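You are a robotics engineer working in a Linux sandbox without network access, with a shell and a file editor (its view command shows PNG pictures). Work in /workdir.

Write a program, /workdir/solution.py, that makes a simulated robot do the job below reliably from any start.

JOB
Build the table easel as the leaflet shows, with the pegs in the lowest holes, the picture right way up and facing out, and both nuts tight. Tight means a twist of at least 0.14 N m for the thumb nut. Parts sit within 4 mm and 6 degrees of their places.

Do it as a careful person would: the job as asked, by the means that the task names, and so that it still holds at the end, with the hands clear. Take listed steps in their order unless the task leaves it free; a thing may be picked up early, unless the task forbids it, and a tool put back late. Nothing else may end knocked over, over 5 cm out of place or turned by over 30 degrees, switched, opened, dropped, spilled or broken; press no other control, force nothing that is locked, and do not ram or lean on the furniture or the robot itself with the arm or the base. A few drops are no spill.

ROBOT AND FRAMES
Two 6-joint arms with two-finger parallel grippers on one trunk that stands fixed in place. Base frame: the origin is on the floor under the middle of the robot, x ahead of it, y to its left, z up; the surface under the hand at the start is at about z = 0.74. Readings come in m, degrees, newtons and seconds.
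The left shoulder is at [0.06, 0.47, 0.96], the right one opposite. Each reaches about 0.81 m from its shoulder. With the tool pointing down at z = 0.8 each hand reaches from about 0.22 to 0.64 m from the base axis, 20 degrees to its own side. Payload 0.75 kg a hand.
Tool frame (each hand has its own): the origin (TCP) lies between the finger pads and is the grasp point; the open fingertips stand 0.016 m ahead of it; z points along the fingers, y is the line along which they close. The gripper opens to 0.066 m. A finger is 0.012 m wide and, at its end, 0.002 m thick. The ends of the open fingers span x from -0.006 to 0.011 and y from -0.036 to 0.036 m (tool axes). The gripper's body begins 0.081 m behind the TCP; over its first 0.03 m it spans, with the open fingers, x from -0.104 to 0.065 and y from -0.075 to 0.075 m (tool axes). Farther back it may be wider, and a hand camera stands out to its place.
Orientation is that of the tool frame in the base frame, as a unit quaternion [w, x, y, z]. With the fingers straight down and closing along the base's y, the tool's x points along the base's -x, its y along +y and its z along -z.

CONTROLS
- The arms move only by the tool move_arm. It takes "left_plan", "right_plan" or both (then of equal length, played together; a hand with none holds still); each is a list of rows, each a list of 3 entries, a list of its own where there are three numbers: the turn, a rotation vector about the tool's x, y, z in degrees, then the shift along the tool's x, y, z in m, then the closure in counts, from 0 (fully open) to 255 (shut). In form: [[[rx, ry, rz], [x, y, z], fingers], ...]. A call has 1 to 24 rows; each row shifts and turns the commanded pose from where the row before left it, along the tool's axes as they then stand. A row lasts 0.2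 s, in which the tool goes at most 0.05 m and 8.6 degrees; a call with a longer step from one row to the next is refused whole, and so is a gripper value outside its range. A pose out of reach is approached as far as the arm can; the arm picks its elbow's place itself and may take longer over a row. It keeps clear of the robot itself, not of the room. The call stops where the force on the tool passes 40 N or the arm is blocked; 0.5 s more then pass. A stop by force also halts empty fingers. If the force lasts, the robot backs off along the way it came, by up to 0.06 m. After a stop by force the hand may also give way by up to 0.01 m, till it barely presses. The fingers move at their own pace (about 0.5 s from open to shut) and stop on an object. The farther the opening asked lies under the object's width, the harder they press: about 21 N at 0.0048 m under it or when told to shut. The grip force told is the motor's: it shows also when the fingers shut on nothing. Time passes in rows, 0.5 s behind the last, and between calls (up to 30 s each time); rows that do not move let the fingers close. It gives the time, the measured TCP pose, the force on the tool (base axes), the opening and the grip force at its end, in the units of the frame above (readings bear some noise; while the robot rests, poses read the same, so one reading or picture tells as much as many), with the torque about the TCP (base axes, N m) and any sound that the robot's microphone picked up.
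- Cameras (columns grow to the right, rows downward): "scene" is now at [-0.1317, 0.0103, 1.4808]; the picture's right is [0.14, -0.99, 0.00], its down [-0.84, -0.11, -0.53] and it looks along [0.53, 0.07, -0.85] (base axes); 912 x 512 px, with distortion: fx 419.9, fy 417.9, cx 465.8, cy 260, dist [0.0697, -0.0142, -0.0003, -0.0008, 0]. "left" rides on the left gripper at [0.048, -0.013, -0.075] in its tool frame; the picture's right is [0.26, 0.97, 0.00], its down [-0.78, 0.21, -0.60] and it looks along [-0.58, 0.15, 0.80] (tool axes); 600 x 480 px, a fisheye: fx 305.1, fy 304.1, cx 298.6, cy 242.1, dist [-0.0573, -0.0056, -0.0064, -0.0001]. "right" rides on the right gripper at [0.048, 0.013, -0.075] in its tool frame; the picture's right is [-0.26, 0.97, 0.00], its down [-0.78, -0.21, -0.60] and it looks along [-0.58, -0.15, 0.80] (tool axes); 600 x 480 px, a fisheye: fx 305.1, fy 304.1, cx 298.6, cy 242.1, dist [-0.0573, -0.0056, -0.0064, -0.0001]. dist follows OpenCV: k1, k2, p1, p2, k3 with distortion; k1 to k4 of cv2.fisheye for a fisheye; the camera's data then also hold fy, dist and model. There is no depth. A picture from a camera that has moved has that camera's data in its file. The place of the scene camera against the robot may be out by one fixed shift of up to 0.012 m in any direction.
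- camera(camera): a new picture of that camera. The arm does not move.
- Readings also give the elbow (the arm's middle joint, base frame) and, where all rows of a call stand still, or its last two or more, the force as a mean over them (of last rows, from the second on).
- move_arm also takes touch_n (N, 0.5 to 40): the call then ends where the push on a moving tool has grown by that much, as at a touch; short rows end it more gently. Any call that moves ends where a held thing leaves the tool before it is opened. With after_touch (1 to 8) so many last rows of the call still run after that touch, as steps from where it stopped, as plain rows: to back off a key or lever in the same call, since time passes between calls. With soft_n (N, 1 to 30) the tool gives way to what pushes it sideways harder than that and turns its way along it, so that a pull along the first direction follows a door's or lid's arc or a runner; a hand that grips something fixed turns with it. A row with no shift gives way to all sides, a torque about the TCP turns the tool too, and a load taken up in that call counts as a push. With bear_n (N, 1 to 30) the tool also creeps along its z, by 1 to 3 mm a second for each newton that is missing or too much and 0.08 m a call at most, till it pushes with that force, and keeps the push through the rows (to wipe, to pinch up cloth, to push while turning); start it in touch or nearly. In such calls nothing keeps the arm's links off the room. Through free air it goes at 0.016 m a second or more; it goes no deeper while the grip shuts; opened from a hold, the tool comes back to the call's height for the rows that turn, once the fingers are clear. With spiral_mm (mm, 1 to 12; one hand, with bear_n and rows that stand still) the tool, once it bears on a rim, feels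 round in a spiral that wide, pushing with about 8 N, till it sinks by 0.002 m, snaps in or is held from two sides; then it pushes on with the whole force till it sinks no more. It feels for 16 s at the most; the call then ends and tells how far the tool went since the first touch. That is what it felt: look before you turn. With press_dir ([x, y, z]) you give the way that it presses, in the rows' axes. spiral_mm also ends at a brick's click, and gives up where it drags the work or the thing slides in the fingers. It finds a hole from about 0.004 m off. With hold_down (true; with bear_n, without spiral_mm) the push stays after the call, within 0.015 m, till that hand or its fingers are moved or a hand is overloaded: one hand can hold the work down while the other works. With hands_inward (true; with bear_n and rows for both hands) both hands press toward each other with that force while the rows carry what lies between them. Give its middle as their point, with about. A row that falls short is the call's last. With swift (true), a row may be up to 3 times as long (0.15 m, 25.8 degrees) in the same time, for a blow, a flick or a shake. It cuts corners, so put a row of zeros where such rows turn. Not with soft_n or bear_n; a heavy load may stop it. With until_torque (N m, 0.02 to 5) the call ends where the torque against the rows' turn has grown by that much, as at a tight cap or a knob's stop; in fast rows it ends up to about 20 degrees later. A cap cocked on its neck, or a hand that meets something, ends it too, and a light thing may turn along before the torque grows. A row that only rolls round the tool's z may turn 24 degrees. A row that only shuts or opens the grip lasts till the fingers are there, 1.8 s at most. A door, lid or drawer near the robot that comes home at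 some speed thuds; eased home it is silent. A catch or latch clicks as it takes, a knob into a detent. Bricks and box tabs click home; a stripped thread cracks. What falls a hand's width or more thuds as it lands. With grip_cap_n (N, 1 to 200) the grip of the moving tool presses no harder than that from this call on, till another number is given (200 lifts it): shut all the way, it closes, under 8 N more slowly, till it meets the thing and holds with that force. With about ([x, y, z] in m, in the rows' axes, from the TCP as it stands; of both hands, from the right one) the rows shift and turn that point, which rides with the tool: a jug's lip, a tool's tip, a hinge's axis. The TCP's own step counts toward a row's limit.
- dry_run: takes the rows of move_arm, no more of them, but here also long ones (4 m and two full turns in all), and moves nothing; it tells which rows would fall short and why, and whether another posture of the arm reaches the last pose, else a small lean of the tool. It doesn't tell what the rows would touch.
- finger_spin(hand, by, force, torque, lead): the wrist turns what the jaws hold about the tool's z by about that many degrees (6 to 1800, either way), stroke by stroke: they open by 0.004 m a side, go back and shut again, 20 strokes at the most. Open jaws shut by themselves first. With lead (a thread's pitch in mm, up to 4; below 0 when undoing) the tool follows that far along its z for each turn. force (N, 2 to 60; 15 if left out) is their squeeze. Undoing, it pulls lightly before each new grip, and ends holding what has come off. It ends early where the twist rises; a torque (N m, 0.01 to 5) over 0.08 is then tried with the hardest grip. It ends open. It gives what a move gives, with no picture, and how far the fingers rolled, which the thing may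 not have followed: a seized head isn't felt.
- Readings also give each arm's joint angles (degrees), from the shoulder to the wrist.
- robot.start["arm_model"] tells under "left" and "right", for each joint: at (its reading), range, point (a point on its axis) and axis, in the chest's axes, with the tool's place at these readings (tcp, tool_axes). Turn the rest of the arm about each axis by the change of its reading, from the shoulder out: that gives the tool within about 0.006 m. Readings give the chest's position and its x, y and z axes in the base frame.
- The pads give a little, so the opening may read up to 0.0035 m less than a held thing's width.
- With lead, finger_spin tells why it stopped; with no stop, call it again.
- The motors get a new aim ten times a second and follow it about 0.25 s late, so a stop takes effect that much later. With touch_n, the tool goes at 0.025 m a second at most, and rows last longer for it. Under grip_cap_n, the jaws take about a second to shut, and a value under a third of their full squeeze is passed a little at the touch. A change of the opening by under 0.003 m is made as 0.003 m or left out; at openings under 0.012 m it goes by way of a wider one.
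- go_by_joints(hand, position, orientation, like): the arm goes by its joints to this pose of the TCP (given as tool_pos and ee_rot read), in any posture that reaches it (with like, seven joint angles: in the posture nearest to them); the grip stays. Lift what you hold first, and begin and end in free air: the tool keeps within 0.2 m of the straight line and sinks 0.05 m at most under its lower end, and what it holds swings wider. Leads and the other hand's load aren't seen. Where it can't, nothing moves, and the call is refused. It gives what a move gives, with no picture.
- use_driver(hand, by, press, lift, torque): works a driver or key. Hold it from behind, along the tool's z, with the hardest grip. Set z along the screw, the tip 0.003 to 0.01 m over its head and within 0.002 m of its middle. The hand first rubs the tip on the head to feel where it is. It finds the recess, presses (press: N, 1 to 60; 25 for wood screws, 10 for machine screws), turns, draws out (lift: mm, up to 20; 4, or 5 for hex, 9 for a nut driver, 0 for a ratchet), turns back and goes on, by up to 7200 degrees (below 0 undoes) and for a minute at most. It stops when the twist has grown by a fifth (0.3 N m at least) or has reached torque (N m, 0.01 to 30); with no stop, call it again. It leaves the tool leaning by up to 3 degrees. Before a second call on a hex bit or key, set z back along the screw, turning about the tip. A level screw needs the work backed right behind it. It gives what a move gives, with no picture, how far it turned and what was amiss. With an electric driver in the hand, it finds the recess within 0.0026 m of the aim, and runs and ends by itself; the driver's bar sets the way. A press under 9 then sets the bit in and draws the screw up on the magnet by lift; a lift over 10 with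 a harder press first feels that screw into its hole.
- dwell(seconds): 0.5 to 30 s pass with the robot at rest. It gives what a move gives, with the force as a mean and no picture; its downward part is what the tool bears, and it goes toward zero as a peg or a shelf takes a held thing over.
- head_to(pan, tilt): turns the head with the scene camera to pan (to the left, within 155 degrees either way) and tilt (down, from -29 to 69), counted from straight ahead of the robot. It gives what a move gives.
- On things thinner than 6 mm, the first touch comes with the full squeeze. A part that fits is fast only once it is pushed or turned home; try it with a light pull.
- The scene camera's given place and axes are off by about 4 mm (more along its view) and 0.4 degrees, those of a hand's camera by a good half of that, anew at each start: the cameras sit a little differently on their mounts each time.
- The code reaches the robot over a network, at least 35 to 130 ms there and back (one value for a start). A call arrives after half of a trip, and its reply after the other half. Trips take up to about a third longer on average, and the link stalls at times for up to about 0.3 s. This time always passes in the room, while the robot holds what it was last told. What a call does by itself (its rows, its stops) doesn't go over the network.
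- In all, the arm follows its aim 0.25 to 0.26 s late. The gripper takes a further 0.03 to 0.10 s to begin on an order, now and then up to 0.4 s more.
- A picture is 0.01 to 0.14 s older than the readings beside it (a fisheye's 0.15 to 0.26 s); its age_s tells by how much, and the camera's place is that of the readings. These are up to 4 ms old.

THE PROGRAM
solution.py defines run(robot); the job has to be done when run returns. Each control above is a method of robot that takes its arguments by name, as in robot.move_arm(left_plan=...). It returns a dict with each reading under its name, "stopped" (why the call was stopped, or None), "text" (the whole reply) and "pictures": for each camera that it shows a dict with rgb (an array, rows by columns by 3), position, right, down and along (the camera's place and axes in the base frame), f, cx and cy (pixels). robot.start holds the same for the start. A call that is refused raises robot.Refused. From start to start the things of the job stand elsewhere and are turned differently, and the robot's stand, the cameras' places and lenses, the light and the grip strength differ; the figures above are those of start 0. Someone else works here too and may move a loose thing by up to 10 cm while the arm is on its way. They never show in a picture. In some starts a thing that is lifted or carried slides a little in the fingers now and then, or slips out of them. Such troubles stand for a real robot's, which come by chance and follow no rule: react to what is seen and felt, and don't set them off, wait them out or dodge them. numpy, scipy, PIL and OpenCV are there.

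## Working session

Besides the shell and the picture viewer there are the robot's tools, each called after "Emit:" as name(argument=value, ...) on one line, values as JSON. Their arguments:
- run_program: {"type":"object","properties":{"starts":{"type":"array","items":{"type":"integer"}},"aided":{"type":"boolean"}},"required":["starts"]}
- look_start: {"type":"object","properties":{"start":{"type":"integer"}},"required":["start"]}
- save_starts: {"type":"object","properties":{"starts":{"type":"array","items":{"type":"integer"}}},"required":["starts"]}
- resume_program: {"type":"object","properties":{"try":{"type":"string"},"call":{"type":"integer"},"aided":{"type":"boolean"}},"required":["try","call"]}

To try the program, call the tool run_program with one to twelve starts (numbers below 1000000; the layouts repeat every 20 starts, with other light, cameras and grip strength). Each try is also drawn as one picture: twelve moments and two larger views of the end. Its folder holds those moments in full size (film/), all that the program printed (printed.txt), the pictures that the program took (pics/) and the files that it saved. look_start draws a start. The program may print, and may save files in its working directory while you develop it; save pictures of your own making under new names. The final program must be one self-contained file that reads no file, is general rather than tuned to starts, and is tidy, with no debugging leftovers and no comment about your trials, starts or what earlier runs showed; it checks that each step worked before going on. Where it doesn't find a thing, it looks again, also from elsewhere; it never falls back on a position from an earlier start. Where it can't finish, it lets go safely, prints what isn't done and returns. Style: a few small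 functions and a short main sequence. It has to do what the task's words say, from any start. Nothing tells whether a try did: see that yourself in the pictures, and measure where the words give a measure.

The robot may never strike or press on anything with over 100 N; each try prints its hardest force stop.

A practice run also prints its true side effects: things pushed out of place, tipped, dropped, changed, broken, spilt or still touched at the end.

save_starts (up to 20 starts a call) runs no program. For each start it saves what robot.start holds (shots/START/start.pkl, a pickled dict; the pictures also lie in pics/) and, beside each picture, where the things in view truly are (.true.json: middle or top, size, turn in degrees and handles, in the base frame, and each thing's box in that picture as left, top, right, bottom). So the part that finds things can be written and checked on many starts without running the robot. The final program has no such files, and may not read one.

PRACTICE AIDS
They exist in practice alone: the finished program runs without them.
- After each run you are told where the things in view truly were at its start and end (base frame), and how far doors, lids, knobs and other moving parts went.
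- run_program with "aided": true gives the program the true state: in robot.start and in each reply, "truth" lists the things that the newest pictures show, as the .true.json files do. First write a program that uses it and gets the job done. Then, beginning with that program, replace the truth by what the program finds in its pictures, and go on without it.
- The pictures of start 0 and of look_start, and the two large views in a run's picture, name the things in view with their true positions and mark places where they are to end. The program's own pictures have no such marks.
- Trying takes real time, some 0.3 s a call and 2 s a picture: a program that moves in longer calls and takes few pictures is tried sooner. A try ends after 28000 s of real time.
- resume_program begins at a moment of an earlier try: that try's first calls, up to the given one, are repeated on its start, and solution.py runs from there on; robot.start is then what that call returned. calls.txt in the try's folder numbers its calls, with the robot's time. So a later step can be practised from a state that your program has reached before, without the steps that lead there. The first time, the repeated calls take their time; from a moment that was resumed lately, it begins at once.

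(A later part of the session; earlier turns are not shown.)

```bash
cd /workdir; cat src/a_geo.py src/b_shapes.py src/c_see.py
```

```text
"""Builds the table easel with two arms.

Lengths are in mm and angles in degrees. Every part, link and camera is a Frame whose pose is
refined by matching its model's edges to the pictures; this also calibrates the arms.
"""
from collections import namedtuple
from contextlib import contextmanager, suppress
from functools import cached_property
from itertools import groupby, product

import cv2
import numpy as np
from scipy.spatial import ConvexHull
from scipy.spatial.transform import Rotation

inv, norm = np.linalg.inv, np.linalg.norm
X, Y, Z = np.eye(3)
RAD = np.pi / 180
rng = np.random.default_rng(0)


class Trouble(Exception):
    """A step did not work."""


def drawn(options):
    return options[rng.integers(len(options))]


# ---------------------------------------------------------------- geometry

def pose(shift=(0, 0, 0), spin=(0, 0, 0)):
    T = np.eye(4)
    T[:3, :3] = cv2.Rodrigues(np.asarray(spin, float) * RAD)[0]
    T[:3, 3] = shift
    return T


def turn(spin):
    return pose(spin=spin)


def spin_of(T):
    return Rotation.from_matrix(T[:3, :3]).as_rotvec() / RAD


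def at(T, points):
    return np.asarray(points, float) @ T[:3, :3].T + T[:3, 3]


def unit(v):
    return v / norm(v, axis=-1, keepdims=True)


def aimed(origin, z, y):
    """The pose at origin with this z axis and a y axis as near as can be to the given one."""
    T = pose(origin)
    z = unit(np.asarray(z, float))
    x = unit(np.cross(y, z))
    T[:3, :3] = np.c_[x, np.cross(z, x), z]
    return T


def line(A, B, pace):
    """Poses on the straight way from A to B, at most pace mm (or half as many degrees) apart."""
    spin, shift = spin_of(inv(A) @ B), B[:3, 3] - A[:3, 3]
    n = int(max(norm(shift), 2 * norm(spin)) / pace) + 1
    return [pose(shift * k / n) @ A @ turn(spin * k / n) for k in range(1, n + 1)]


# ---------------------------------------------------------------- kinematics

LINKS = [((0, 0, 0), Z), ((0, 0, 0), Y), ((59.55, 0, 300), Y), ((0, 0, 300), Z), ((0, 0, 0), Y), ((0, 0, 199.7), Z)]
LOW, HIGH = np.array([[-120, -60, 8, -168, 10, -168], [120, 66, 150, 168, 121, 168]], float)


def chain(shoulder, q):
    """The poses of an arm's six links; the last is the tool."""
    poses = [shoulder]
    for (offset, axis), angle in zip(LINKS, q):
        poses.append(poses[-1] @ pose(offset, axis * angle))
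    return poses[1:]


def jacobian(poses, point):
    """How a point of the tool shifts, and how the tool turns, with each joint."""
    axes = np.array([T[:3, :3] @ axis for T, (_, axis) in zip(poses, LINKS)])
    return np.cross(axes, [point - T[:3, 3] for T in poses]).T * RAD, axes.T


def inverse(T):
    """Joint angles (elbow up, wrist unflipped) for a tool pose in the shoulder's frame, or None."""
    (upper, _), (fore, _), (hand, _) = LINKS[2], LINKS[3], LINKS[5]
    wrist, a, b = T[:3, 3] - hand[2] * T[:3, 2], norm(upper), fore[2]
    cosine = (wrist @ wrist - a * a - b * b) / (2 * a * b)
    if abs(cosine) > 1:
        return None
    bend, crank = np.arccos(cosine), np.arctan2(upper[0], upper[2])
    lean = np.arctan2(np.hypot(*wrist[:2]), wrist[2]) - np.arctan2(b * np.sin(bend), a + b * cosine)
    q = np.array([np.arctan2(wrist[1], wrist[0]), lean - crank, bend + crank]) / RAD
    R = (turn(Z * q[0]) @ turn(Y * (q[1] + q[2]))).T @ T
    wrist = np.arctan2([R[1, 2], np.hypot(R[0, 2], R[1, 2]), R[2, 1]], [R[0, 2], R[2, 2], -R[2, 0]])
    return np.r_[q, wrist / RAD]


# ---------------------------------------------------------------- shapes

def box(x, y, z):
    return np.array(list(product(x, y, z)), float)


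def ring(radius, z, n=24):
    angle = (np.arange(n) + 0.5) * 2 * np.pi / n
    return np.c_[radius * np.cos(angle), radius * np.sin(angle), np.full(n, z)]


def drum(radius, z0, z1, n=24):
    return np.vstack([ring(radius, z0, n), ring(radius, z1, n)])


def square(side, z):
    return ring(side / 2 ** 0.5, z, 4)


def pair(points, y=60):
    return [points + Y * y, points - Y * y]


class Shape:
    """Convex solids and the outlines of their holes, sampled along the edges. Of a black shape only the contour shows."""

    def __init__(self, solids, holes=(), spacing=3.0, black=False):
        self.solids, self.black, edges = [], black, []
        for corners in solids:
            hull = ConvexHull(corners)
            self.solids.append(np.unique(hull.equations.round(4), axis=0))
            for f, g in ((f, g) for f, row in enumerate(hull.neighbors) for g in row if g > f):
                ends = corners[np.intersect1d(hull.simplices[f], hull.simplices[g])]
                if hull.equations[f, :3] @ hull.equations[g, :3] < 0.999:
                    edges.append((*ends, *hull.equations[[f, g], :3], 0))
        for rim in holes:
            normal = unit(np.cross(rim[1] - rim[0], rim[2] - rim[1]))
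            edges += [(a, b, normal, normal, 1) for a, b in zip(rim, np.roll(rim, 1, 0))]
        samples = []
        for a, b, left, right, hole in edges:
            n = max(1, round(norm(b - a) * (1 + hole) / spacing))
            samples += [(a + (b - a) * (k + 0.5) / n, unit(b - a), left, right, X * hole) for k in range(n)]
        self.points, self.along, self.left, self.right, hole = np.array(samples).transpose(1, 0, 2)
        self.hole = hole[:, 0] > 0
        self.rounded = ((self.left * self.right).sum(1) > 0.8) & ~self.hole | black
        self.bare = sum((self.points @ s[:, :3].T + s[:, 3]).max(1) < 0.2 for s in self.solids) == 1
        self.corners = np.vstack(solids)
        self.probes = np.vstack([self.points[::2], self.corners])
        self.middle = (self.corners.min(0) + self.corners.max(0)) / 2

    def outline(self, eye):
        """Which samples lie on an edge that faces the eye."""
        sight = unit(eye - self.points)
        a, b = (sight * self.left).sum(1), (sight * self.right).sum(1)
        return self.bare & np.where(self.rounded, a * b < 0, np.maximum(a, b) > 0.02 + 0.23 * self.hole)


def finger(side, levels):
    """A piece of a finger from its cross sections (z, x range, y range)."""
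    return np.vstack([box(x, np.multiply(y, side), [z]) for z, x, y in levels])


BEAM = pose((16.3, 0, 51.4), Y * 8)
MORTISE_DEPTH, PEG_HOLE, SHOULDER, STUD_TIP = 37.1, 66.8, 250.4, 272.0
BASE = Shape(pair(box((-115, 115), (-10, 10), (0, 29.3)), 100.2)
             + [box((-110, -50), (-90.2, 90.2), (2, 20.7)), box((85.6, 110), (-90.2, 90.2), (4.5, 23.4)),
                at(BEAM, box((-20, 20), (-90.2, 90.2), (-45.5, 0)))],
             [ring(23.4, 20.7) - X * 80] + [at(BEAM, rim) for rim in pair(square(16.9, 0))])
UPRIGHT = Shape([np.vstack([square(16, 0), square(16, 238.4), square(9.6, SHOULDER)]), drum(2.9, SHOULDER, STUD_TIP, 12)],
                [at(pose(Z * (PEG_HOLE + 25 * k), Y * face), ring(3.2, 8, 12)) for k in range(3) for face in (90, -90)])
PEG = Shape([np.vstack([drum(7.2, 0, 18), drum(8, 0.8, 17.2)]), np.vstack([drum(2.95, -24.2, 0, 12), ring(2.15, -25, 12)])],
            spacing=2, black=True)
LEDGE = Shape([box((-36.8, 16.2), (-105, 105), (0, 16)), box((-36.8, -30.4), (-105, 105), (16, 25))],
              pair(square(17.5, 16)) + pair(square(17.5, 0)[::-1]))
CLAMP = Shape([box((-33, 16), (-85, 85), (0, 13.5)), box((-33, -27), (-85, 85), (-6.5, 0))],
              pair(square(17.5, 13.5)) + pair(square(17.5, 0)[::-1]))
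RAIL = Shape([box((-11, 11), (-80, 80), (0, 12))], pair(ring(4.2, 12, 12)) + pair(ring(4.2, 0, 12)[::-1]))
CANVAS = Shape([box((-7.5, 7.5), (-89, 89), (0, 127))])
NUT = Shape([drum(13.9, 5, 15), drum(8.1, 0, 5)], [ring(3.25, 15, 12), ring(3.25, 0, 12)[::-1]], spacing=2)
POT = Shape([np.vstack([ring(21.1, 0), ring(23.3, 46)])])
BOARD = Shape([box((-160, 160), (-400, 400), (-9, 0)), box((37, 53), (265, 365), (0.5, 40))]
              + [box((x - 6, x + 6), (145, 235), (0.5, 12)) for x in (60, -80)]
              + [box((x - 3.8, x + 3.8), (-325, -205), (0.5, 14)) for x in (112.3, 137.7)]
              + [rest - Y * 265 for rest in pair(box((45.7, 74.3), (-6, 6), (0.5, 9)), 35)], spacing=5)
TIP, KNUCKLE = (16.4, (-1.4, 9.1), (0, 0.6)), (-38, (-20.2, 19.7), (5.1, 25.3))
FINGERS = [Shape([finger(side, [TIP, KNUCKLE])]) for side in (1, -1)]
KNUCKLES = [Shape([finger(side, [KNUCKLE, (-46, (-24, 27), (5, 28)), (-60, (-26, 29), (6, 28))]),
                   finger(side, [(-60, (-18, 20), (5.5, 26)), (-74, (-18, 20), (5.5, 26))])], spacing=8) for side in (1, -1)]
PALM = Shape([box((-24, 27), (-76, 76), (-106, -74)), drum(38, -232, -106, 8),
              np.vstack([box([-90], (-28, 28), [-91]), box([-108], (-28, 28), (-108, -125)),
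                         box((-75, -25), (-28, 28), [-142]), box([-25], (-28, 28), [-106])])], spacing=10)
STALK = Shape([box((27, 64), (-11, 11), (-94, -68))], spacing=8)
UPPER_ARM = Shape([box((-30, 60), (-30, 30), (0, 320))], spacing=20)
FOREARM = Shape([box((-28, 28), (-32, 32), (0, 300))], spacing=15)


# ---------------------------------------------------------------- estimation

BLURS = (6, 3.5, 2, 1.2)


class Frame:
    """A pose relative to a parent. All frames share one vector of errors and its covariance."""
    every, error, cov = [], np.zeros(0), np.zeros((0, 0))

    def __init__(self, parent, nominal, sigma=0, shape=None):
        self.slot, self.shape = slice(len(Frame.error), len(Frame.error) + 6), shape
        Frame.every.append(self)
        Frame.error, Frame.cov = np.pad(Frame.error, (0, 6)), np.pad(Frame.cov, (0, 6))
        self.put(parent, nominal, sigma)

    def put(self, parent, nominal, sigma):
        self.parent, self.nominal = parent, nominal
        self.forget(0, sigma)

    def lay(self, parent, nominal, sigma):
        """The same, with sigma along the parent's axes and about the shape's middle."""
        self.put(parent, nominal, 0)
        back, middle = nominal[:3, :3].T, self.shape.middle
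        root = np.block([[back, np.cross(middle, back.T).T * RAD], [np.zeros((3, 3)), back]]) * sigma
        Frame.cov[self.slot, self.slot] = root @ root.T

    def rebase(self):
        """Takes the present estimate as the nominal pose."""
        self.nominal = self.nominal @ self.offset
        Frame.error[self.slot] = 0

    def forget(self, kept, sigma=0):
        """Keeps only this share of what is known about the frame's error."""
        kept = np.ones(6) * kept
        Frame.error[self.slot] *= kept
        Frame.cov[self.slot] *= kept[:, None]
        Frame.cov[:, self.slot] *= kept
        self.loosen(np.sqrt(1 - kept ** 2) * sigma)

    def loosen(self, sigma):
        Frame.cov[self.slot, self.slot] += np.diag(np.ones(6) * np.square(sigma))

    @property
    def offset(self):
        return pose(*Frame.error[self.slot].reshape(2, 3))

    @property
    def T(self):
        return (self.parent.T if self.parent else np.eye(4)) @ self.nominal @ self.offset

    def lever(self):
        """The frame's shift (at the world's origin) and spin for a unit of each error."""
        lever = self.parent.lever() if self.parent else np.zeros((6, len(Frame.error)))
        R, origin = self.T[:3, :3], self.T[:3, 3]
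        lever[:, self.slot] = np.block([[R, np.cross(origin, R.T).T * RAD], [np.zeros((3, 3)), R]])
        return lever


def planes(placed):
    """The faces of (shape, pose) pairs in the world, and where each solid's faces begin."""
    solids = [faces @ inv(T) for shape, T in placed for faces in shape.solids]
    return np.vstack(solids).astype(np.float32), np.cumsum([0] + [len(s) for s in solids[:-1]])


def hidden(points, eye, faces, starts):
    """Which points have a solid between them and the eye."""
    a = (faces @ np.r_[eye, 1] + 0.4)[:, None].astype(np.float32)
    b = faces[:, :3] @ points.T.astype(np.float32) + faces[:, 3:] + 0.4
    crossing = a / (a - b + 1e-9)
    enter = np.maximum.reduceat(np.where(a > 0, np.where(b < 0, crossing, 2), 0), starts)
    leave = np.minimum.reduceat(np.where((a <= 0) & (b > 0), crossing, 1), starts)
    return (enter < leave).any(0)


def camera_pose(picture):
    return aimed(np.multiply(picture["position"], 1000), picture["along"], picture["down"])


class View:
    """A picture, with the camera that took it and the robot's links that may block it."""

    def __init__(self, picture, eye, blockers):
        self.picture, self.eye, self.blockers, self.fixed = picture, eye, blockers, None
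        self.size = np.array(picture["rgb"].shape[1::-1])

    @cached_property
    def image(self):
        return cv2.GaussianBlur((self.picture["rgb"].astype(np.float32) / 255) ** 1.8, (0, 0), 0.7)

    @cached_property
    def ridges(self):
        """For each blur and each of eight directions, how much stronger the edges are than around them."""
        gx, gy = (cv2.Sobel(self.image ** 0.6, -1, *order) / 8 for order in ((1, 0), (0, 1)))
        xx, xy, yy = (np.einsum("ijk,ijk->ij", a, b) for a, b in ((gx, gx), (gx, gy), (gy, gy)))
        angles, maps = np.arange(8, dtype=np.float32) * np.pi / 8, {}
        rises = [np.sqrt(abs(xx * c * c + 2 * xy * c * s + yy * s * s)) for c, s in zip(np.cos(angles), np.sin(angles))]
        for blur in BLURS:
            smooth = [cv2.GaussianBlur(250 * rise / (rise + 0.03), (0, 0), blur) for rise in rises]
            maps[blur] = np.stack([(m - cv2.blur(m, (int(5 * blur) * 2 + 1,) * 2)).clip(-127, 127).astype(np.int8) for m in smooth])
        return maps

    def fix(self):
        """Keeps the view usable after the arms have moved."""
        self.fixed = self.eye.T, [(link.shape, link.T) for link in self.blockers]
        return self

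    @property
    def T(self):
        return self.fixed[0] if self.fixed else self.eye.T

    def project(self, points):
        p, (x, y, z) = self.picture, np.moveaxis(at(inv(self.T), points), -1, 0)
        d, r = p["dist"], np.hypot(x, y) + 1e-9
        angle = np.minimum(np.arctan2(r, z), 1.3)
        if p.get("model") == "fisheye":
            scale = angle * np.polyval([*d[::-1], 1], angle ** 2) / r
        else:
            scale = np.tan(angle) * np.polyval([d[4], d[1], d[0], 1], np.tan(angle) ** 2) / r
        return np.stack([p["f"] * x * scale + p["cx"], p["fy"] * y * scale + p["cy"]], -1)

    def shows(self, points, others):
        """Which points are in the picture and not hidden by the robot or the other (shape, pose) pairs."""
        pixels, T = self.project(points), self.T
        ok = ((pixels > 4) & (pixels < self.size - 5)).all(1) & (unit(points - T[:3, 3]) @ T[:3, 2] > 0.55)
        links = self.fixed[1] if self.fixed else [(link.shape, link.T) for link in self.blockers]
        ok[ok] = ~hidden(points[ok], T[:3, 3], *planes(links + others))
        return ok

    def edges(self, bodies, scene):
        """For each body in view, the indices of its visible edge samples. A black one does not show before the robot."""
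        others, found = [(body.shape, body.T) for body in scene], {}
        facing = [np.flatnonzero(body.shape.outline(at(inv(body.T), self.T[:3, 3]))) for body in bodies]
        shown = self.shows(np.vstack([at(b.T, b.shape.points[k]) for b, k in zip(bodies, facing)]), others)
        for body, k, ok in zip(bodies, facing, np.split(shown, np.cumsum([len(k) for k in facing]))):
            if body.shape.black:
                ok &= self.shows(1.6 * at(body.T, body.shape.points[k]) - 0.6 * self.T[:3, 3], [])
            if ok.sum() > 4:
                found[body] = k[ok]
        return found

    def predict(self, body, k):
        """Pixels of edge samples, the edges' normals, and how the pixels move with the errors."""
        T = body.T
        points = at(T, body.shape.points[k])
        pixels = self.project(points)
        slope = np.stack([self.project(points + 0.01 * axis) - pixels for axis in (X, Y, Z)], 2) * 100
        normals = unit(np.einsum("nij,nj->ni", slope, body.shape.along[k] @ T[:3, :3].T))[:, ::-1] * (1, -1)
        lever = body.lever() - (0 if self.fixed else self.eye.lever())
        return pixels, normals, np.concatenate([slope, np.cross(points[:, None], slope) * RAD], 2), lever

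    def nearest_edges(self, pixels, normals, reach):
        """How far along each normal the nearest edge lies, and how clear it is (0 to 1)."""
        across, colours = np.arange(-reach - 1.5, reach + 2)[:, None] * normals[:, None], 0
        for aside in (-1.2, 0, 1.2):
            spots = ((pixels + aside * normals[:, ::-1] * (1, -1))[:, None] + across).astype(np.float32)
            colours = colours + cv2.remap(self.image, spots, None, cv2.INTER_LINEAR, borderMode=cv2.BORDER_REPLICATE) / 3
        rise = norm(np.diff(colours, axis=1), axis=2)
        a, b, c = rise[:, :-2], rise[:, 1:-1], rise[:, 2:]
        offset = np.arange(-reach, reach + 1) + np.clip(0.5 * (a - c) / np.minimum(a - 2 * b + c, -1e-6), -0.5, 0.5)
        contrast = b / (colours[:, 1:-2] + colours[:, 2:-1] + 0.01).mean(2) ** 0.45
        clear = np.where((b >= a) & (b > c) & (contrast > 0.013), contrast / (contrast + 0.045), 0)
        best = np.arange(len(pixels)), (clear * np.exp(-(offset / reach) ** 2)).argmax(1)
        return offset[best], clear[best]

    def edge_strength(self, pixels, normals, blur):
        """How much the edges across these normals stand out at these pixels."""
        direction = np.rint(np.arctan2(normals[..., 1], normals[..., 0]) / np.pi * 8).astype(int) % 8
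        u, v = (np.rint(pixels[..., k].clip(0, self.size[k] - 1)).astype(np.int16) for k in (0, 1))
        return self.ridges[blur][direction, v, u]


def search(views, bodies, scene):
    """Sets the errors to the random draw that best lays the bodies' edges on those in the pictures."""
    prior, basis = Frame.error.copy(), None
    for blur in BLURS + BLURS[-1:]:
        samples = []
        for view in views:
            found = view.edges(bodies, scene)
            share = 350 / len(views) / max(1, sum(map(len, found.values())))
            for body, k in found.items():
                pixels, normals, slope, lever = view.predict(body, rng.permutation(k)[:int(len(k) * share) + 1])
                samples.append((view, pixels, normals, slope @ lever))
        if not samples:
            return
        if basis is None:
            variance, axes = np.linalg.eigh(Frame.cov)
            root, motion = axes * np.sqrt(variance.clip(0)), np.vstack([s[3] for s in samples])
            _, spread, axes = np.linalg.svd(np.vstack(motion @ root) / len(motion) ** 0.5, full_matrices=False)
            if spread[0] < 1.2:
                return
            basis, spread = root @ axes[spread > 0.4].T, spread[spread > 0.4]
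            draws, best = np.zeros((1, len(spread))), 0
        if blur > 2 and blur > spread[0]:
            continue
        jitter = 1.1 if len(draws) == 1 else np.minimum(0.4, 1.3 * blur / spread) * rng.uniform(0.2, 1, (2000, 1))
        noise = rng.normal(size=(8000 if len(draws) == 1 else 2000, len(spread))) * jitter
        draws = np.vstack([draws, draws[rng.integers(len(draws), size=len(noise))] + noise])
        steps = (draws - best).astype(np.float32)
        score = sum(view.edge_strength(np.float32(pixels) + np.tensordot(steps, np.float32(motion @ basis), (1, 2)), normals, blur).sum(1)
                    for view, pixels, normals, motion in samples)
        draws = draws[np.argsort(0.004 * score.max() * (draws ** 2).sum(1) - score)[:20]]
        best = draws[0]
        Frame.error = prior + basis @ best


def fit(views, bodies, scene):
    """Updates all frames from the pictures. Gives each body's share of matched edges and their number."""
    prior = Frame.error.copy()
    search(views, bodies, scene)
    reaches, rounds = [4, 3, 2, 2], 0
    while reaches:
        reach, rounds = reaches[0], rounds + 1
        info, pull, tally = 0 * Frame.cov, 0 * prior, {body: np.zeros(2) for body in bodies}
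        for view in views:
            for body, k in view.edges(bodies, scene).items():
                pixels, normals, slope, lever = view.predict(body, k)
                miss, clear = view.nearest_edges(pixels, normals, reach)
                matched = (abs(miss) < reach / 2) & (clear > 0)
                tally[body] += matched.sum(), len(k)
                weight = clear / (1 + (3 * miss / reach) ** 2) * (matched.mean() > 0.3)
                weight *= min(1, 30 / (weight.sum() + 1e-9)) / (reach / 4) ** 2
                rows = np.einsum("ni,nij->nj", normals, slope)
                info += lever.T @ (rows.T * weight @ rows) @ lever
                pull += lever.T @ (rows.T @ (weight * miss))
        cov = np.linalg.solve(np.eye(len(prior)) + Frame.cov @ info, Frame.cov)
        step = prior + cov @ (pull + info @ (Frame.error - prior)) - Frame.error
        Frame.error = Frame.error + step
        if step @ info @ step < 25 or rounds > 8:
            del reaches[0]
    Frame.cov = (cov + cov.T) / 2
    return {body: (hits / max(n, 1), n) for body, (hits, n) in tally.items()}


def refit(views, bodies, scene, doubts):
    """Fits bodies whose frames may have moved by these sigmas or, if that fits clearly better, by some times more.
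    Gives their matched share; a poor match changes nothing."""
    start, results = (Frame.error.copy(), Frame.cov.copy()), []
    for scale in (1, 3, 8):
        Frame.error, Frame.cov = map(np.copy, start)
        for frame, sigma in doubts:
            frame.loosen(np.multiply(sigma, scale))
        prior = Frame.error.copy(), Frame.cov.copy()
        shares, counts = np.transpose(list(fit(views, bodies, scene).values()))
        share = (shares @ counts + 6) / (counts.sum() + 10)
        if scale == 1 or share > 0.68:
            results.append((share - 0.04 * scale ** 0.5, share, (Frame.error, Frame.cov) if share > 0.45 else prior))
        if share > 0.76 or not doubts:
            break
    _, share, (Frame.error, Frame.cov) = max(results, key=lambda result: result[0])
    return share
```

```bash
cd /workdir; cat src/d_move.py src/e_world.py
```

```text
# ---------------------------------------------------------------- the arms

WOBBLE = (0.6, 0.6, 0.6, 0.12, 0.12, 0.12)
SWING = np.array([9, 9, 7, 4, 5, 3])
OPEN, PAD = 66.0, np.array([3.8, 0, 16.4])
CLASP = pose(PAD - Z * 5)


def about_clasp(spin):
    return CLASP @ turn(spin) @ inv(CLASP)


class Obstacles:
    """A snapshot of (shape, pose) pairs to keep clear of."""

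    def __init__(self, placed):
        self.faces, self.starts = planes(placed)
        self.points = np.vstack([at(T, shape.probes) for shape, T in placed]).astype(np.float32)

    def gap(self, placed):
        """The least distance to these (shape, pose) pairs, up to 30 mm."""
        points = np.vstack([at(T, shape.probes) for shape, T in placed]).astype(np.float32)
        near = self.points[((self.points > points.min(0) - 30) & (self.points < points.max(0) + 30)).all(1)]
        return min(np.maximum.reduceat(faces[:, :3] @ spots.T + faces[:, 3:], starts).min(initial=30)
                   for spots, (faces, starts) in ((points, (self.faces, self.starts)), (near, planes(placed))))


def slack(q):
    """How many degrees the joints are from their limits and the palm from the forearm. A straight elbow is unsteady."""
    return min((q - LOW).min(), (HIGH - q).min(), HIGH[4] + 25 * np.cos(q[5] * RAD) - q[4], (q[2] - 14) / 5)


class Arm:
    def __init__(self, cell, name, side):
        self.cell, self.name, self.side = cell, name, side
        self.mount = pose((60, 470 * side, 960))
        self.links = [Frame(None, self.mount, (5, 5, 2, 0.1, 0.1, 0))]
        for (_, axis), sigma, shape in zip(LINKS, (1.5, 0.8, 0.8, 4, 2, 2), (None, UPPER_ARM, FOREARM, None, None, None)):
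            self.links.append(Frame(self.links[-1], pose(), np.r_[0, 0, 0, axis * sigma], shape))
        self.hand = Frame(self.links[-1], pose(), WOBBLE, PALM)
        self.jaws = [Frame(self.hand, pose(), 0, shape) for shape in FINGERS + KNUCKLES]
        self.bulk = [self.links[2], self.links[3], self.hand] + self.jaws
        self.q, self.held, self.opening, self.trim = np.zeros(6), None, OPEN, np.zeros((2, 6))
        self.strained = False
        self.read(cell.robot.start)
        seat = inv(self.hand.T) @ camera_pose(cell.robot.start["pictures"][name])
        self.eye = Frame(self.hand, seat, (2.5, 2.5, 2.5, 0.25, 0.25, 0.25))
        self.clasp = Frame(self.hand, CLASP)
        self.stalk = Frame(self.hand, pose(Y * seat[1, 3]), 0, STALK)

    def read(self, reply):
        """Takes over the readings; the tool's position refines the rounded joint angles."""
        self.angles = reply[self.name + "_joint angles"]
        q = np.delete(self.angles, 2) * np.where([1, 0, 0, 1, 0, 1], -self.side, 1)
        poses = chain(self.mount, q)
        J, miss = jacobian(poses, poses[-1][:3, 3])[0], np.multiply(reply[self.name + "_tool_pos"], 1000) - poses[-1][:3, 3]
        q = q + J.T @ np.linalg.solve(J @ J.T + 20 * np.eye(3), miss)
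        self.hand.forget(np.exp(-norm(q - self.q) / 40), WOBBLE)
        self.q, self.width = q, reply[self.name + "_grip_width"] * 1000
        self.torque = reply[self.name + "_wrist_torque"]
        for link, (offset, axis), angle in zip(self.links[1:], LINKS, q):
            link.nominal = pose(offset, axis * angle)
        for jaw, side in zip(self.jaws, (1, -1, 1, -1)):
            jaw.nominal = pose(Y * side * self.width / 2)

    @property
    def bias(self):
        """What the joints' true angles have over their readings."""
        return np.array([Frame.error[link.slot][3:].sum() for link in self.links[1:]])

    def solve(self, T):
        """The joint readings at which the tool truly has this pose, or None."""
        q = inverse(inv(self.links[0].T) @ T @ inv(self.hand.offset))
        return None if q is None or slack(q - self.bias) < 0 else q - self.bias

    def posture(self, T):
        q = self.solve(T)
        if q is None:
            raise Trouble(f"the {self.name} arm does not reach")
        return q

    def tool(self, q):
        return chain(self.links[0].T, q + self.bias)[-1] @ self.hand.offset

    def drift(self, T):
        """How far the tool is reckoned to be from where it is read, at this pose."""
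        return (self.tool(inverse(inv(self.mount) @ T)) - T)[:3, 3]

    def grasper(self, T, width):
        """The (shape, pose) pairs of the hand at this pose and opening."""
        jaws = [(jaw.shape, T @ pose(Y * side * width / 2)) for jaw, side in zip(self.jaws, (1, -1, 1, -1))]
        return [(PALM, T), (STALK, T @ self.stalk.nominal)] + jaws

    def body(self, q, width, cargo=()):
        """The same with the forearm, at these readings, and with (shape, pose) pairs given in the tool's frame."""
        poses = chain(self.links[0].T, q + self.bias)
        T = poses[-1] @ self.hand.offset
        return [(FOREARM, poses[2])] + self.grasper(T, width) + [(shape, T @ load) for shape, load in cargo]

    @property
    def load(self):
        """The held part's pose in the tool's frame."""
        return inv(self.hand.T) @ self.held.T

    def pivoted(self, angle):
        """The same after the part has pivoted between the pads."""
        return about_clasp(Y * angle) @ self.load

    @property
    def cargo(self):
        """The room that the held part takes up."""
        return [(self.held.shape, self.pivoted(angle)) for angle in (-7, 7) if self.held]

    def lead(self, q, way):
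        """How far the aim has to lie ahead of joints that move this way, for their sag and friction."""
        poses = chain(pose(), q * (0, 1, 1, 1, 1, 1))
        weight = 0.008 * poses[2][0, 3] + 0.011 * at(poses[5], -Z * 140)[0]
        sag = np.array([0, -0.15 * weight, -0.1, 0, 0, 0])
        friction = np.array([0.15, 0.15 + 0.17 * abs(weight), 0.4, 0.25, 0.25, 0.25])
        return sag + self.trim[0] + way * (friction + self.trim[1])

    def anchor(self):
        """Commands the present pose outright, so that the aim from which the rows count is known."""
        T = chain(self.mount, self.q + self.lead(self.q, np.zeros(6)))[-1]
        position, (x, y, z, w) = T[:3, 3].round(1), Rotation.from_matrix(T[:3, :3]).as_quat().round(4)
        self.aim = pose(position, Rotation.from_quat([x, y, z, w]).as_rotvec() / RAD)
        with suppress(self.cell.robot.Refused):
            self.cell.note(self.cell.robot.go_by_joints(hand=self.name, position=(position / 1000).tolist(),
                                                        orientation=[w, x, y, z], like=self.angles))

    def rows_to(self, q, way):
        """Rows that bring the aim there; they are rounded as the robot rounds them."""
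        goal, rows = chain(self.mount, q + self.lead(q, way))[-1], []
        step = inv(self.aim) @ goal
        for left in range(int(max(norm(step[:3, 3]) / 45, norm(spin_of(step)) / 8)) + 1, 0, -1):
            step = inv(self.aim) @ goal
            spin, shift = (spin_of(step) / left).round(2), (step[:3, 3] / left).round(1)
            self.aim = self.aim @ pose(shift, spin)
            rows.append([spin.tolist(), (shift / 1000).tolist(), self.closure])
        return rows

    @property
    def closure(self):
        return int(np.clip(round(255 * (1 - self.opening / OPEN)), 0, 255))

    def send(self, rows, **options):
        for first in range(0, len(rows), 24):
            reply = {"stopped": "refused"}
            with suppress(self.cell.robot.Refused):
                reply = self.cell.note(self.cell.robot.move_arm(**{self.name + "_plan": rows[first:first + 24]}, **options))
            if reply["stopped"] or any(words in reply["text"] for words in ("now the measured", "out of reach")):
                self.aim = chain(self.mount, self.q)[-1]
                raise Trouble(f"the {self.name} arm fell short: {reply['stopped'] or 'out of reach'}")

    def drive(self, path, learn=False):
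        """Follows joint waypoints, one for each row. With learn, the way is free and the miss trims the lead."""
        rows, last, way = [], self.q, np.zeros(6)
        for q in path:
            moving = abs(q - last) * SWING > 0.3
            new = np.where(moving, np.sign(q - last), way)
            if len(path) > 1 and new[1] != way[1]:
                rows += self.rows_to(last, new)
            last, way = np.where(moving, q, last), new
            rows += self.rows_to(last, way)
        self.strained = True
        self.send(rows)
        if learn:
            miss = np.clip(last - self.q, -0.6, 0.6) * 0.2
            self.trim = np.clip(self.trim * 0.97 + [miss * abs(way), miss * way], -0.8, 0.8)

    def follow(self, poses, learn=False):
        self.drive([self.posture(T) for T in poses], learn)

    def slide(self, T, pace=8, learn=False):
        self.follow(line(self.hand.T, T, pace), learn)

    def nudge(self, T, point, learn=False):
        """A short move of this point of the tool. The shoulder sticks and slips, so the other joints stand in for it."""
        q = self.posture(T)
        if norm(at(T, point) - at(self.hand.T, point)) > 12:
            return self.slide(T, 5, learn)
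        poses = chain(self.mount, q)
        shift, spin = jacobian(poses, at(poses[-1], point))
        J = np.vstack([shift, spin * 0.3])
        spared = np.insert(np.linalg.lstsq(np.delete(J, 1, 1), J[:, 1], rcond=None)[0], 1, -1) * (q[1] - self.q[1])
        self.drive([q + spared * (norm(spin @ spared) < 1 and abs(spared).max() < 3)], learn)

    def settle(self, T, point, within, tries=6):
        """Moves the tool through free air till this point of it is where the pose would have it."""
        for _ in range(tries):
            if norm(at(self.hand.T, point) - at(T, point)) < within and norm(spin_of(inv(T) @ self.hand.T)) < 1.2:
                return
            self.nudge(T, point, learn=True)

    def press(self, T, way, depth):
        """Aims at a pose with the soft joints strained, so that the fingertips bear along way on what they touch."""
        q = self.posture(T)
        poses = chain(self.mount, q)
        J = jacobian(poses, at(poses[-1], PAD))[0]
        self.drive([q + J.T @ way * depth / norm(J.T @ way) ** 2])

    def rest(self):
        """Takes the strain off the joints, so that they do not creep."""
        if self.strained:
            self.strained = False
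            self.send(self.rows_to(self.q, np.zeros(6)))

    def grip(self, opening, force=200):
        self.opening = opening
        self.send([[[0, 0, 0], [0, 0, 0], self.closure]], grip_cap_n=force)

    def hold(self, part, grasp):
        """Takes the part as gripped. The pads centre and square it; only along them may it be off the planned grasp."""
        miss, self.held = inv(self.hand.T @ CLASP) @ part.T @ grasp @ CLASP, part
        self.clasp.forget(0, (0.3, 0.3, 0.3, 0.6, 0.3, 0.6))
        part.put(self.clasp, pose(miss[:3, 3] * (1, 0, 1), spin_of(miss) * Y) @ inv(grasp @ CLASP), 0)

    def route(self, goal):
        """Joint waypoints of a free way to the goal, from two random trees. A held part stays over the table."""
        obstacles, cargo = self.cell.obstacles(self, self.held), self.cargo
        ends = [(q, obstacles.gap(self.body(q, self.width, cargo))) for q in (self.q, goal)]

        def inset(q):
            return at(self.tool(q) @ cargo[0][1], cargo[0][0].middle)[0] - self.cell.brink if cargo else 0

        def free(a, b):
            for q in rng.permutation(np.linspace(a, b, int(norm((b - a) * SWING) / 14) + 2)[1:]):
                margin = min([16] + [gap - 2 + norm((q - end) * SWING) / 12 for end, gap in ends])
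                if slack(q) < least_slack or inset(q) < least_inset or obstacles.gap(self.body(q, self.width, cargo)) < margin:
                    return False
            return True

        least_slack, least_inset = min(0, slack(self.q)), min(0, inset(self.q), inset(goal)) - 25
        trees, path = ([[self.q]], [[goal]]), [self.q, goal] if free(self.q, goal) else None
        for attempt in range(0 if path else 600):
            own, other = trees[attempt % 2], trees[1 - attempt % 2]
            stem = drawn(own)
            q = stem[-1] + rng.random() * 0.5 * (other[0][0] - stem[-1]) + rng.normal((0, -40, -20, 0, 0, 0), 70) / SWING
            if free(stem[-1], q):
                own.append(stem + [q])
                twig = min(other, key=lambda t: norm((t[-1] - q) * SWING))
                if free(q, twig[-1]):
                    path = (own[-1] + twig[::-1])[::-1 if attempt % 2 else 1]
                    break
        if not path:
            raise Trouble(f"no free way for the {self.name} arm")
        for k in range(len(path) - 2, 0, -1):
            if free(path[k - 1], path[k + 1]):
                del path[k]
        return path

    def travel(self, goal):
        path, pace = self.route(goal), 22 if self.held else 32
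        self.drive([q for a, b in zip(path, path[1:]) for q in np.linspace(a, b, int(norm((b - a) * SWING) / pace) + 2)[1:]])
        self.drive([goal], learn=True)

    def visit(self, goals):
        """Goes to the first of these postures to which there is a way."""
        for goal in goals[:4]:
            with suppress(Trouble):
                return self.travel(goal)
# ---------------------------------------------------------------- the work place

PLATFORM = Shape([box((-200, 182), (-700, 700), (600, 835))] + pair(drum(85, 836, 930, 8) + X * 60, 470), spacing=25)
SURROUNDINGS = Shape([box((-200, 600), (-900, 700), (-60, -9)), box((205, 315), (-255, -115), (-9, 18)),
                      box((-500, 600), (670, 800), (-9, 700)), box((480, 600), (-900, 700), (-9, 700)),
                      box((-100, 600), (-900, 700), (660, 700)),
                      np.vstack([box((-200, 110), (-900, -520), (-9, 10)), box((-200, 110), (-900, -590), [75])]),
                      np.vstack([box((180, 450), (-50, 520), [-9]), box((235, 450), (-50, 520), [265])])], spacing=25)
SNUG = (0.6, 0.6, 0.2, 0.2, 0.2, 0.3)


class Cell:
    """The robot and what it knows of the things before it."""

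    def __init__(self, robot):
        self.robot, self.lenses = robot, robot.start["pictures"]
        self.left, self.right = self.arms = Arm(self, "left", 1), Arm(self, "right", -1)
        self.head = Frame(None, camera_pose(self.lenses["scene"]), (6, 6, 6, 0.35, 0.35, 0.35))
        self.platform = Frame(None, pose(), 0, PLATFORM)
        self.board = board = Frame(None, pose((420, 0, 749)), (70, 50, 1, 0, 0, 2), BOARD)
        self.base = Frame(board, pose(X * 30), SNUG, BASE)
        self.stand = Frame(self.base, BEAM @ pose(-Z * MORTISE_DEPTH))
        self.uprights = [Frame(board, pose((125, y, 20), -Y * 90), 0.3, UPRIGHT) for y in (165, 215)]
        self.pegs = [Frame(board, pose((35.5, y, 27.8), -Y * 94), (0.4, 0.4, 0.6, 1, 1.5, 0), PEG) for y in (287, 343)]
        self.clamp = Frame(board, pose((-3.5, -265, 9.5)), SNUG, CLAMP)
        self.canvas = Frame(board, pose((125, -265, 0)), SNUG, CANVAS)
        self.scene = [board, self.base, self.clamp, self.canvas] + self.uprights + self.pegs
        self.ledge, self.rail, self.pot, *self.nuts = [
            Frame(board, pose((x, y, 0)), 0, shape)
            for shape, x, y in [(LEDGE, -100, -265), (RAIL, 60, -265), (POT, 0, 340)] + [(NUT, -50, 340)] * 2]
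        self.homes, self.matches, self.taken_from, self.views = {}, {}, [], []

    def note(self, reply):
        for arm in self.arms:
            arm.read(reply)
        return reply

    @property
    def easel(self):
        return [part for part in self.scene if part.parent in (self.base, self.stand, *self.uprights)]

    @property
    def holder(self):
        return next((arm for arm in self.arms if arm.held), None)

    @property
    def brink(self):
        """The least x at which a thing that falls stays on the table."""
        return self.board.T[0, 3] - 120

    @property
    def loose(self):
        return [part for part in self.scene if part.parent is self.board and part is not self.base]

    @property
    def strays(self):
        """The loose parts whose edges have lately not been where they should be."""
        return [part for part, (hits, count) in self.matches.items()
                if part in self.loose and not part.shape.black and hits < 0.38 * (count - 40)]

    def other(self, arm):
        return self.right if arm is self.left else self.left

    def obstacles(self, arm, *ignored, also=()):
        """What this arm has to keep clear of; with no arm, only the things."""
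        things = self.scene + [self.platform] + (self.other(arm).bulk + [self.other(arm).stalk] if arm else [])
        return Obstacles([(t.shape, t.T) for t in things if t not in ignored] + [(SURROUNDINGS, self.board.T), *also])

    def view(self, arm=None):
        """A new picture from an arm's camera or from the head."""
        name = arm.name if arm else "scene"
        picture = self.robot.camera(camera=name)["pictures"][name]
        blockers = self.left.bulk + self.right.bulk + [a.stalk for a in self.arms if a is not arm] + [self.platform]
        return View(picture, arm.eye if arm else self.head, blockers)

    def look(self, arms, *groups):
        """Takes pictures with these arms; fits these (bodies, doubts) in turn, then all the other things."""
        for arm in arms:
            arm.rest()
        views = [self.view(arm) for arm in arms]
        shares = [refit(views, bodies, self.scene, doubts) for bodies, doubts in groups]
        rest = [b for b in self.scene if not any(b in bodies for bodies, _ in groups)]
        others = fit(views, rest, self.scene) if rest else {}
        self.matches = {body: self.matches.get(body, 0) * (0.7 if count else 1) + np.multiply((share, 1), count)
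                        for body, (share, count) in others.items()}
        self.views = [view.fix() for view in views]
        self.platform.nominal = pose(self.right.drift(aimed((250, -250, 790), -Z, X)))
        return shares

    def viewpoints(self, arm, point, distances, obstacles, margin, count, side=None):
        """Free postures from which the arm's camera has the point in the clear part of its picture, with their views."""
        seat, found = inv(arm.hand.T) @ arm.eye.T, []
        side, spread = (Z * 0.4 + unit(arm.mount[:3, 3] - point) * 0.7, 0.8) if side is None else (side, 0.15)
        sight = inv(aimed(seat[:3, 3], (-0.33, -seat[1, 3] / 130, 0.94), Y))
        for _ in range(150 * count):
            back = unit(rng.normal(side, spread))
            q = arm.solve(aimed(point + back * rng.uniform(*distances), rng.normal(-back, 0.12), rng.normal(size=3)) @ sight)
            if back[2] > -0.1 and q is not None and slack(q) > 4 and obstacles.gap(arm.body(q, OPEN)) > margin:
                view = View(self.lenses[arm.name], None, None)
                view.fixed = arm.tool(q) @ seat, [p for p in arm.body(q, OPEN) if p[0] is not STALK] + [(b.shape, b.T) for b in self.other(arm).bulk]
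                found.append((q, view))
                if len(found) == count:
                    break
        return found

    def park(self, arm):
        home = arm.posture(aimed((290, 490 * arm.side, 1010), (0.1, 0, -1), Y))
        if abs(arm.q - home).max() > 4:
            arm.travel(home)
```

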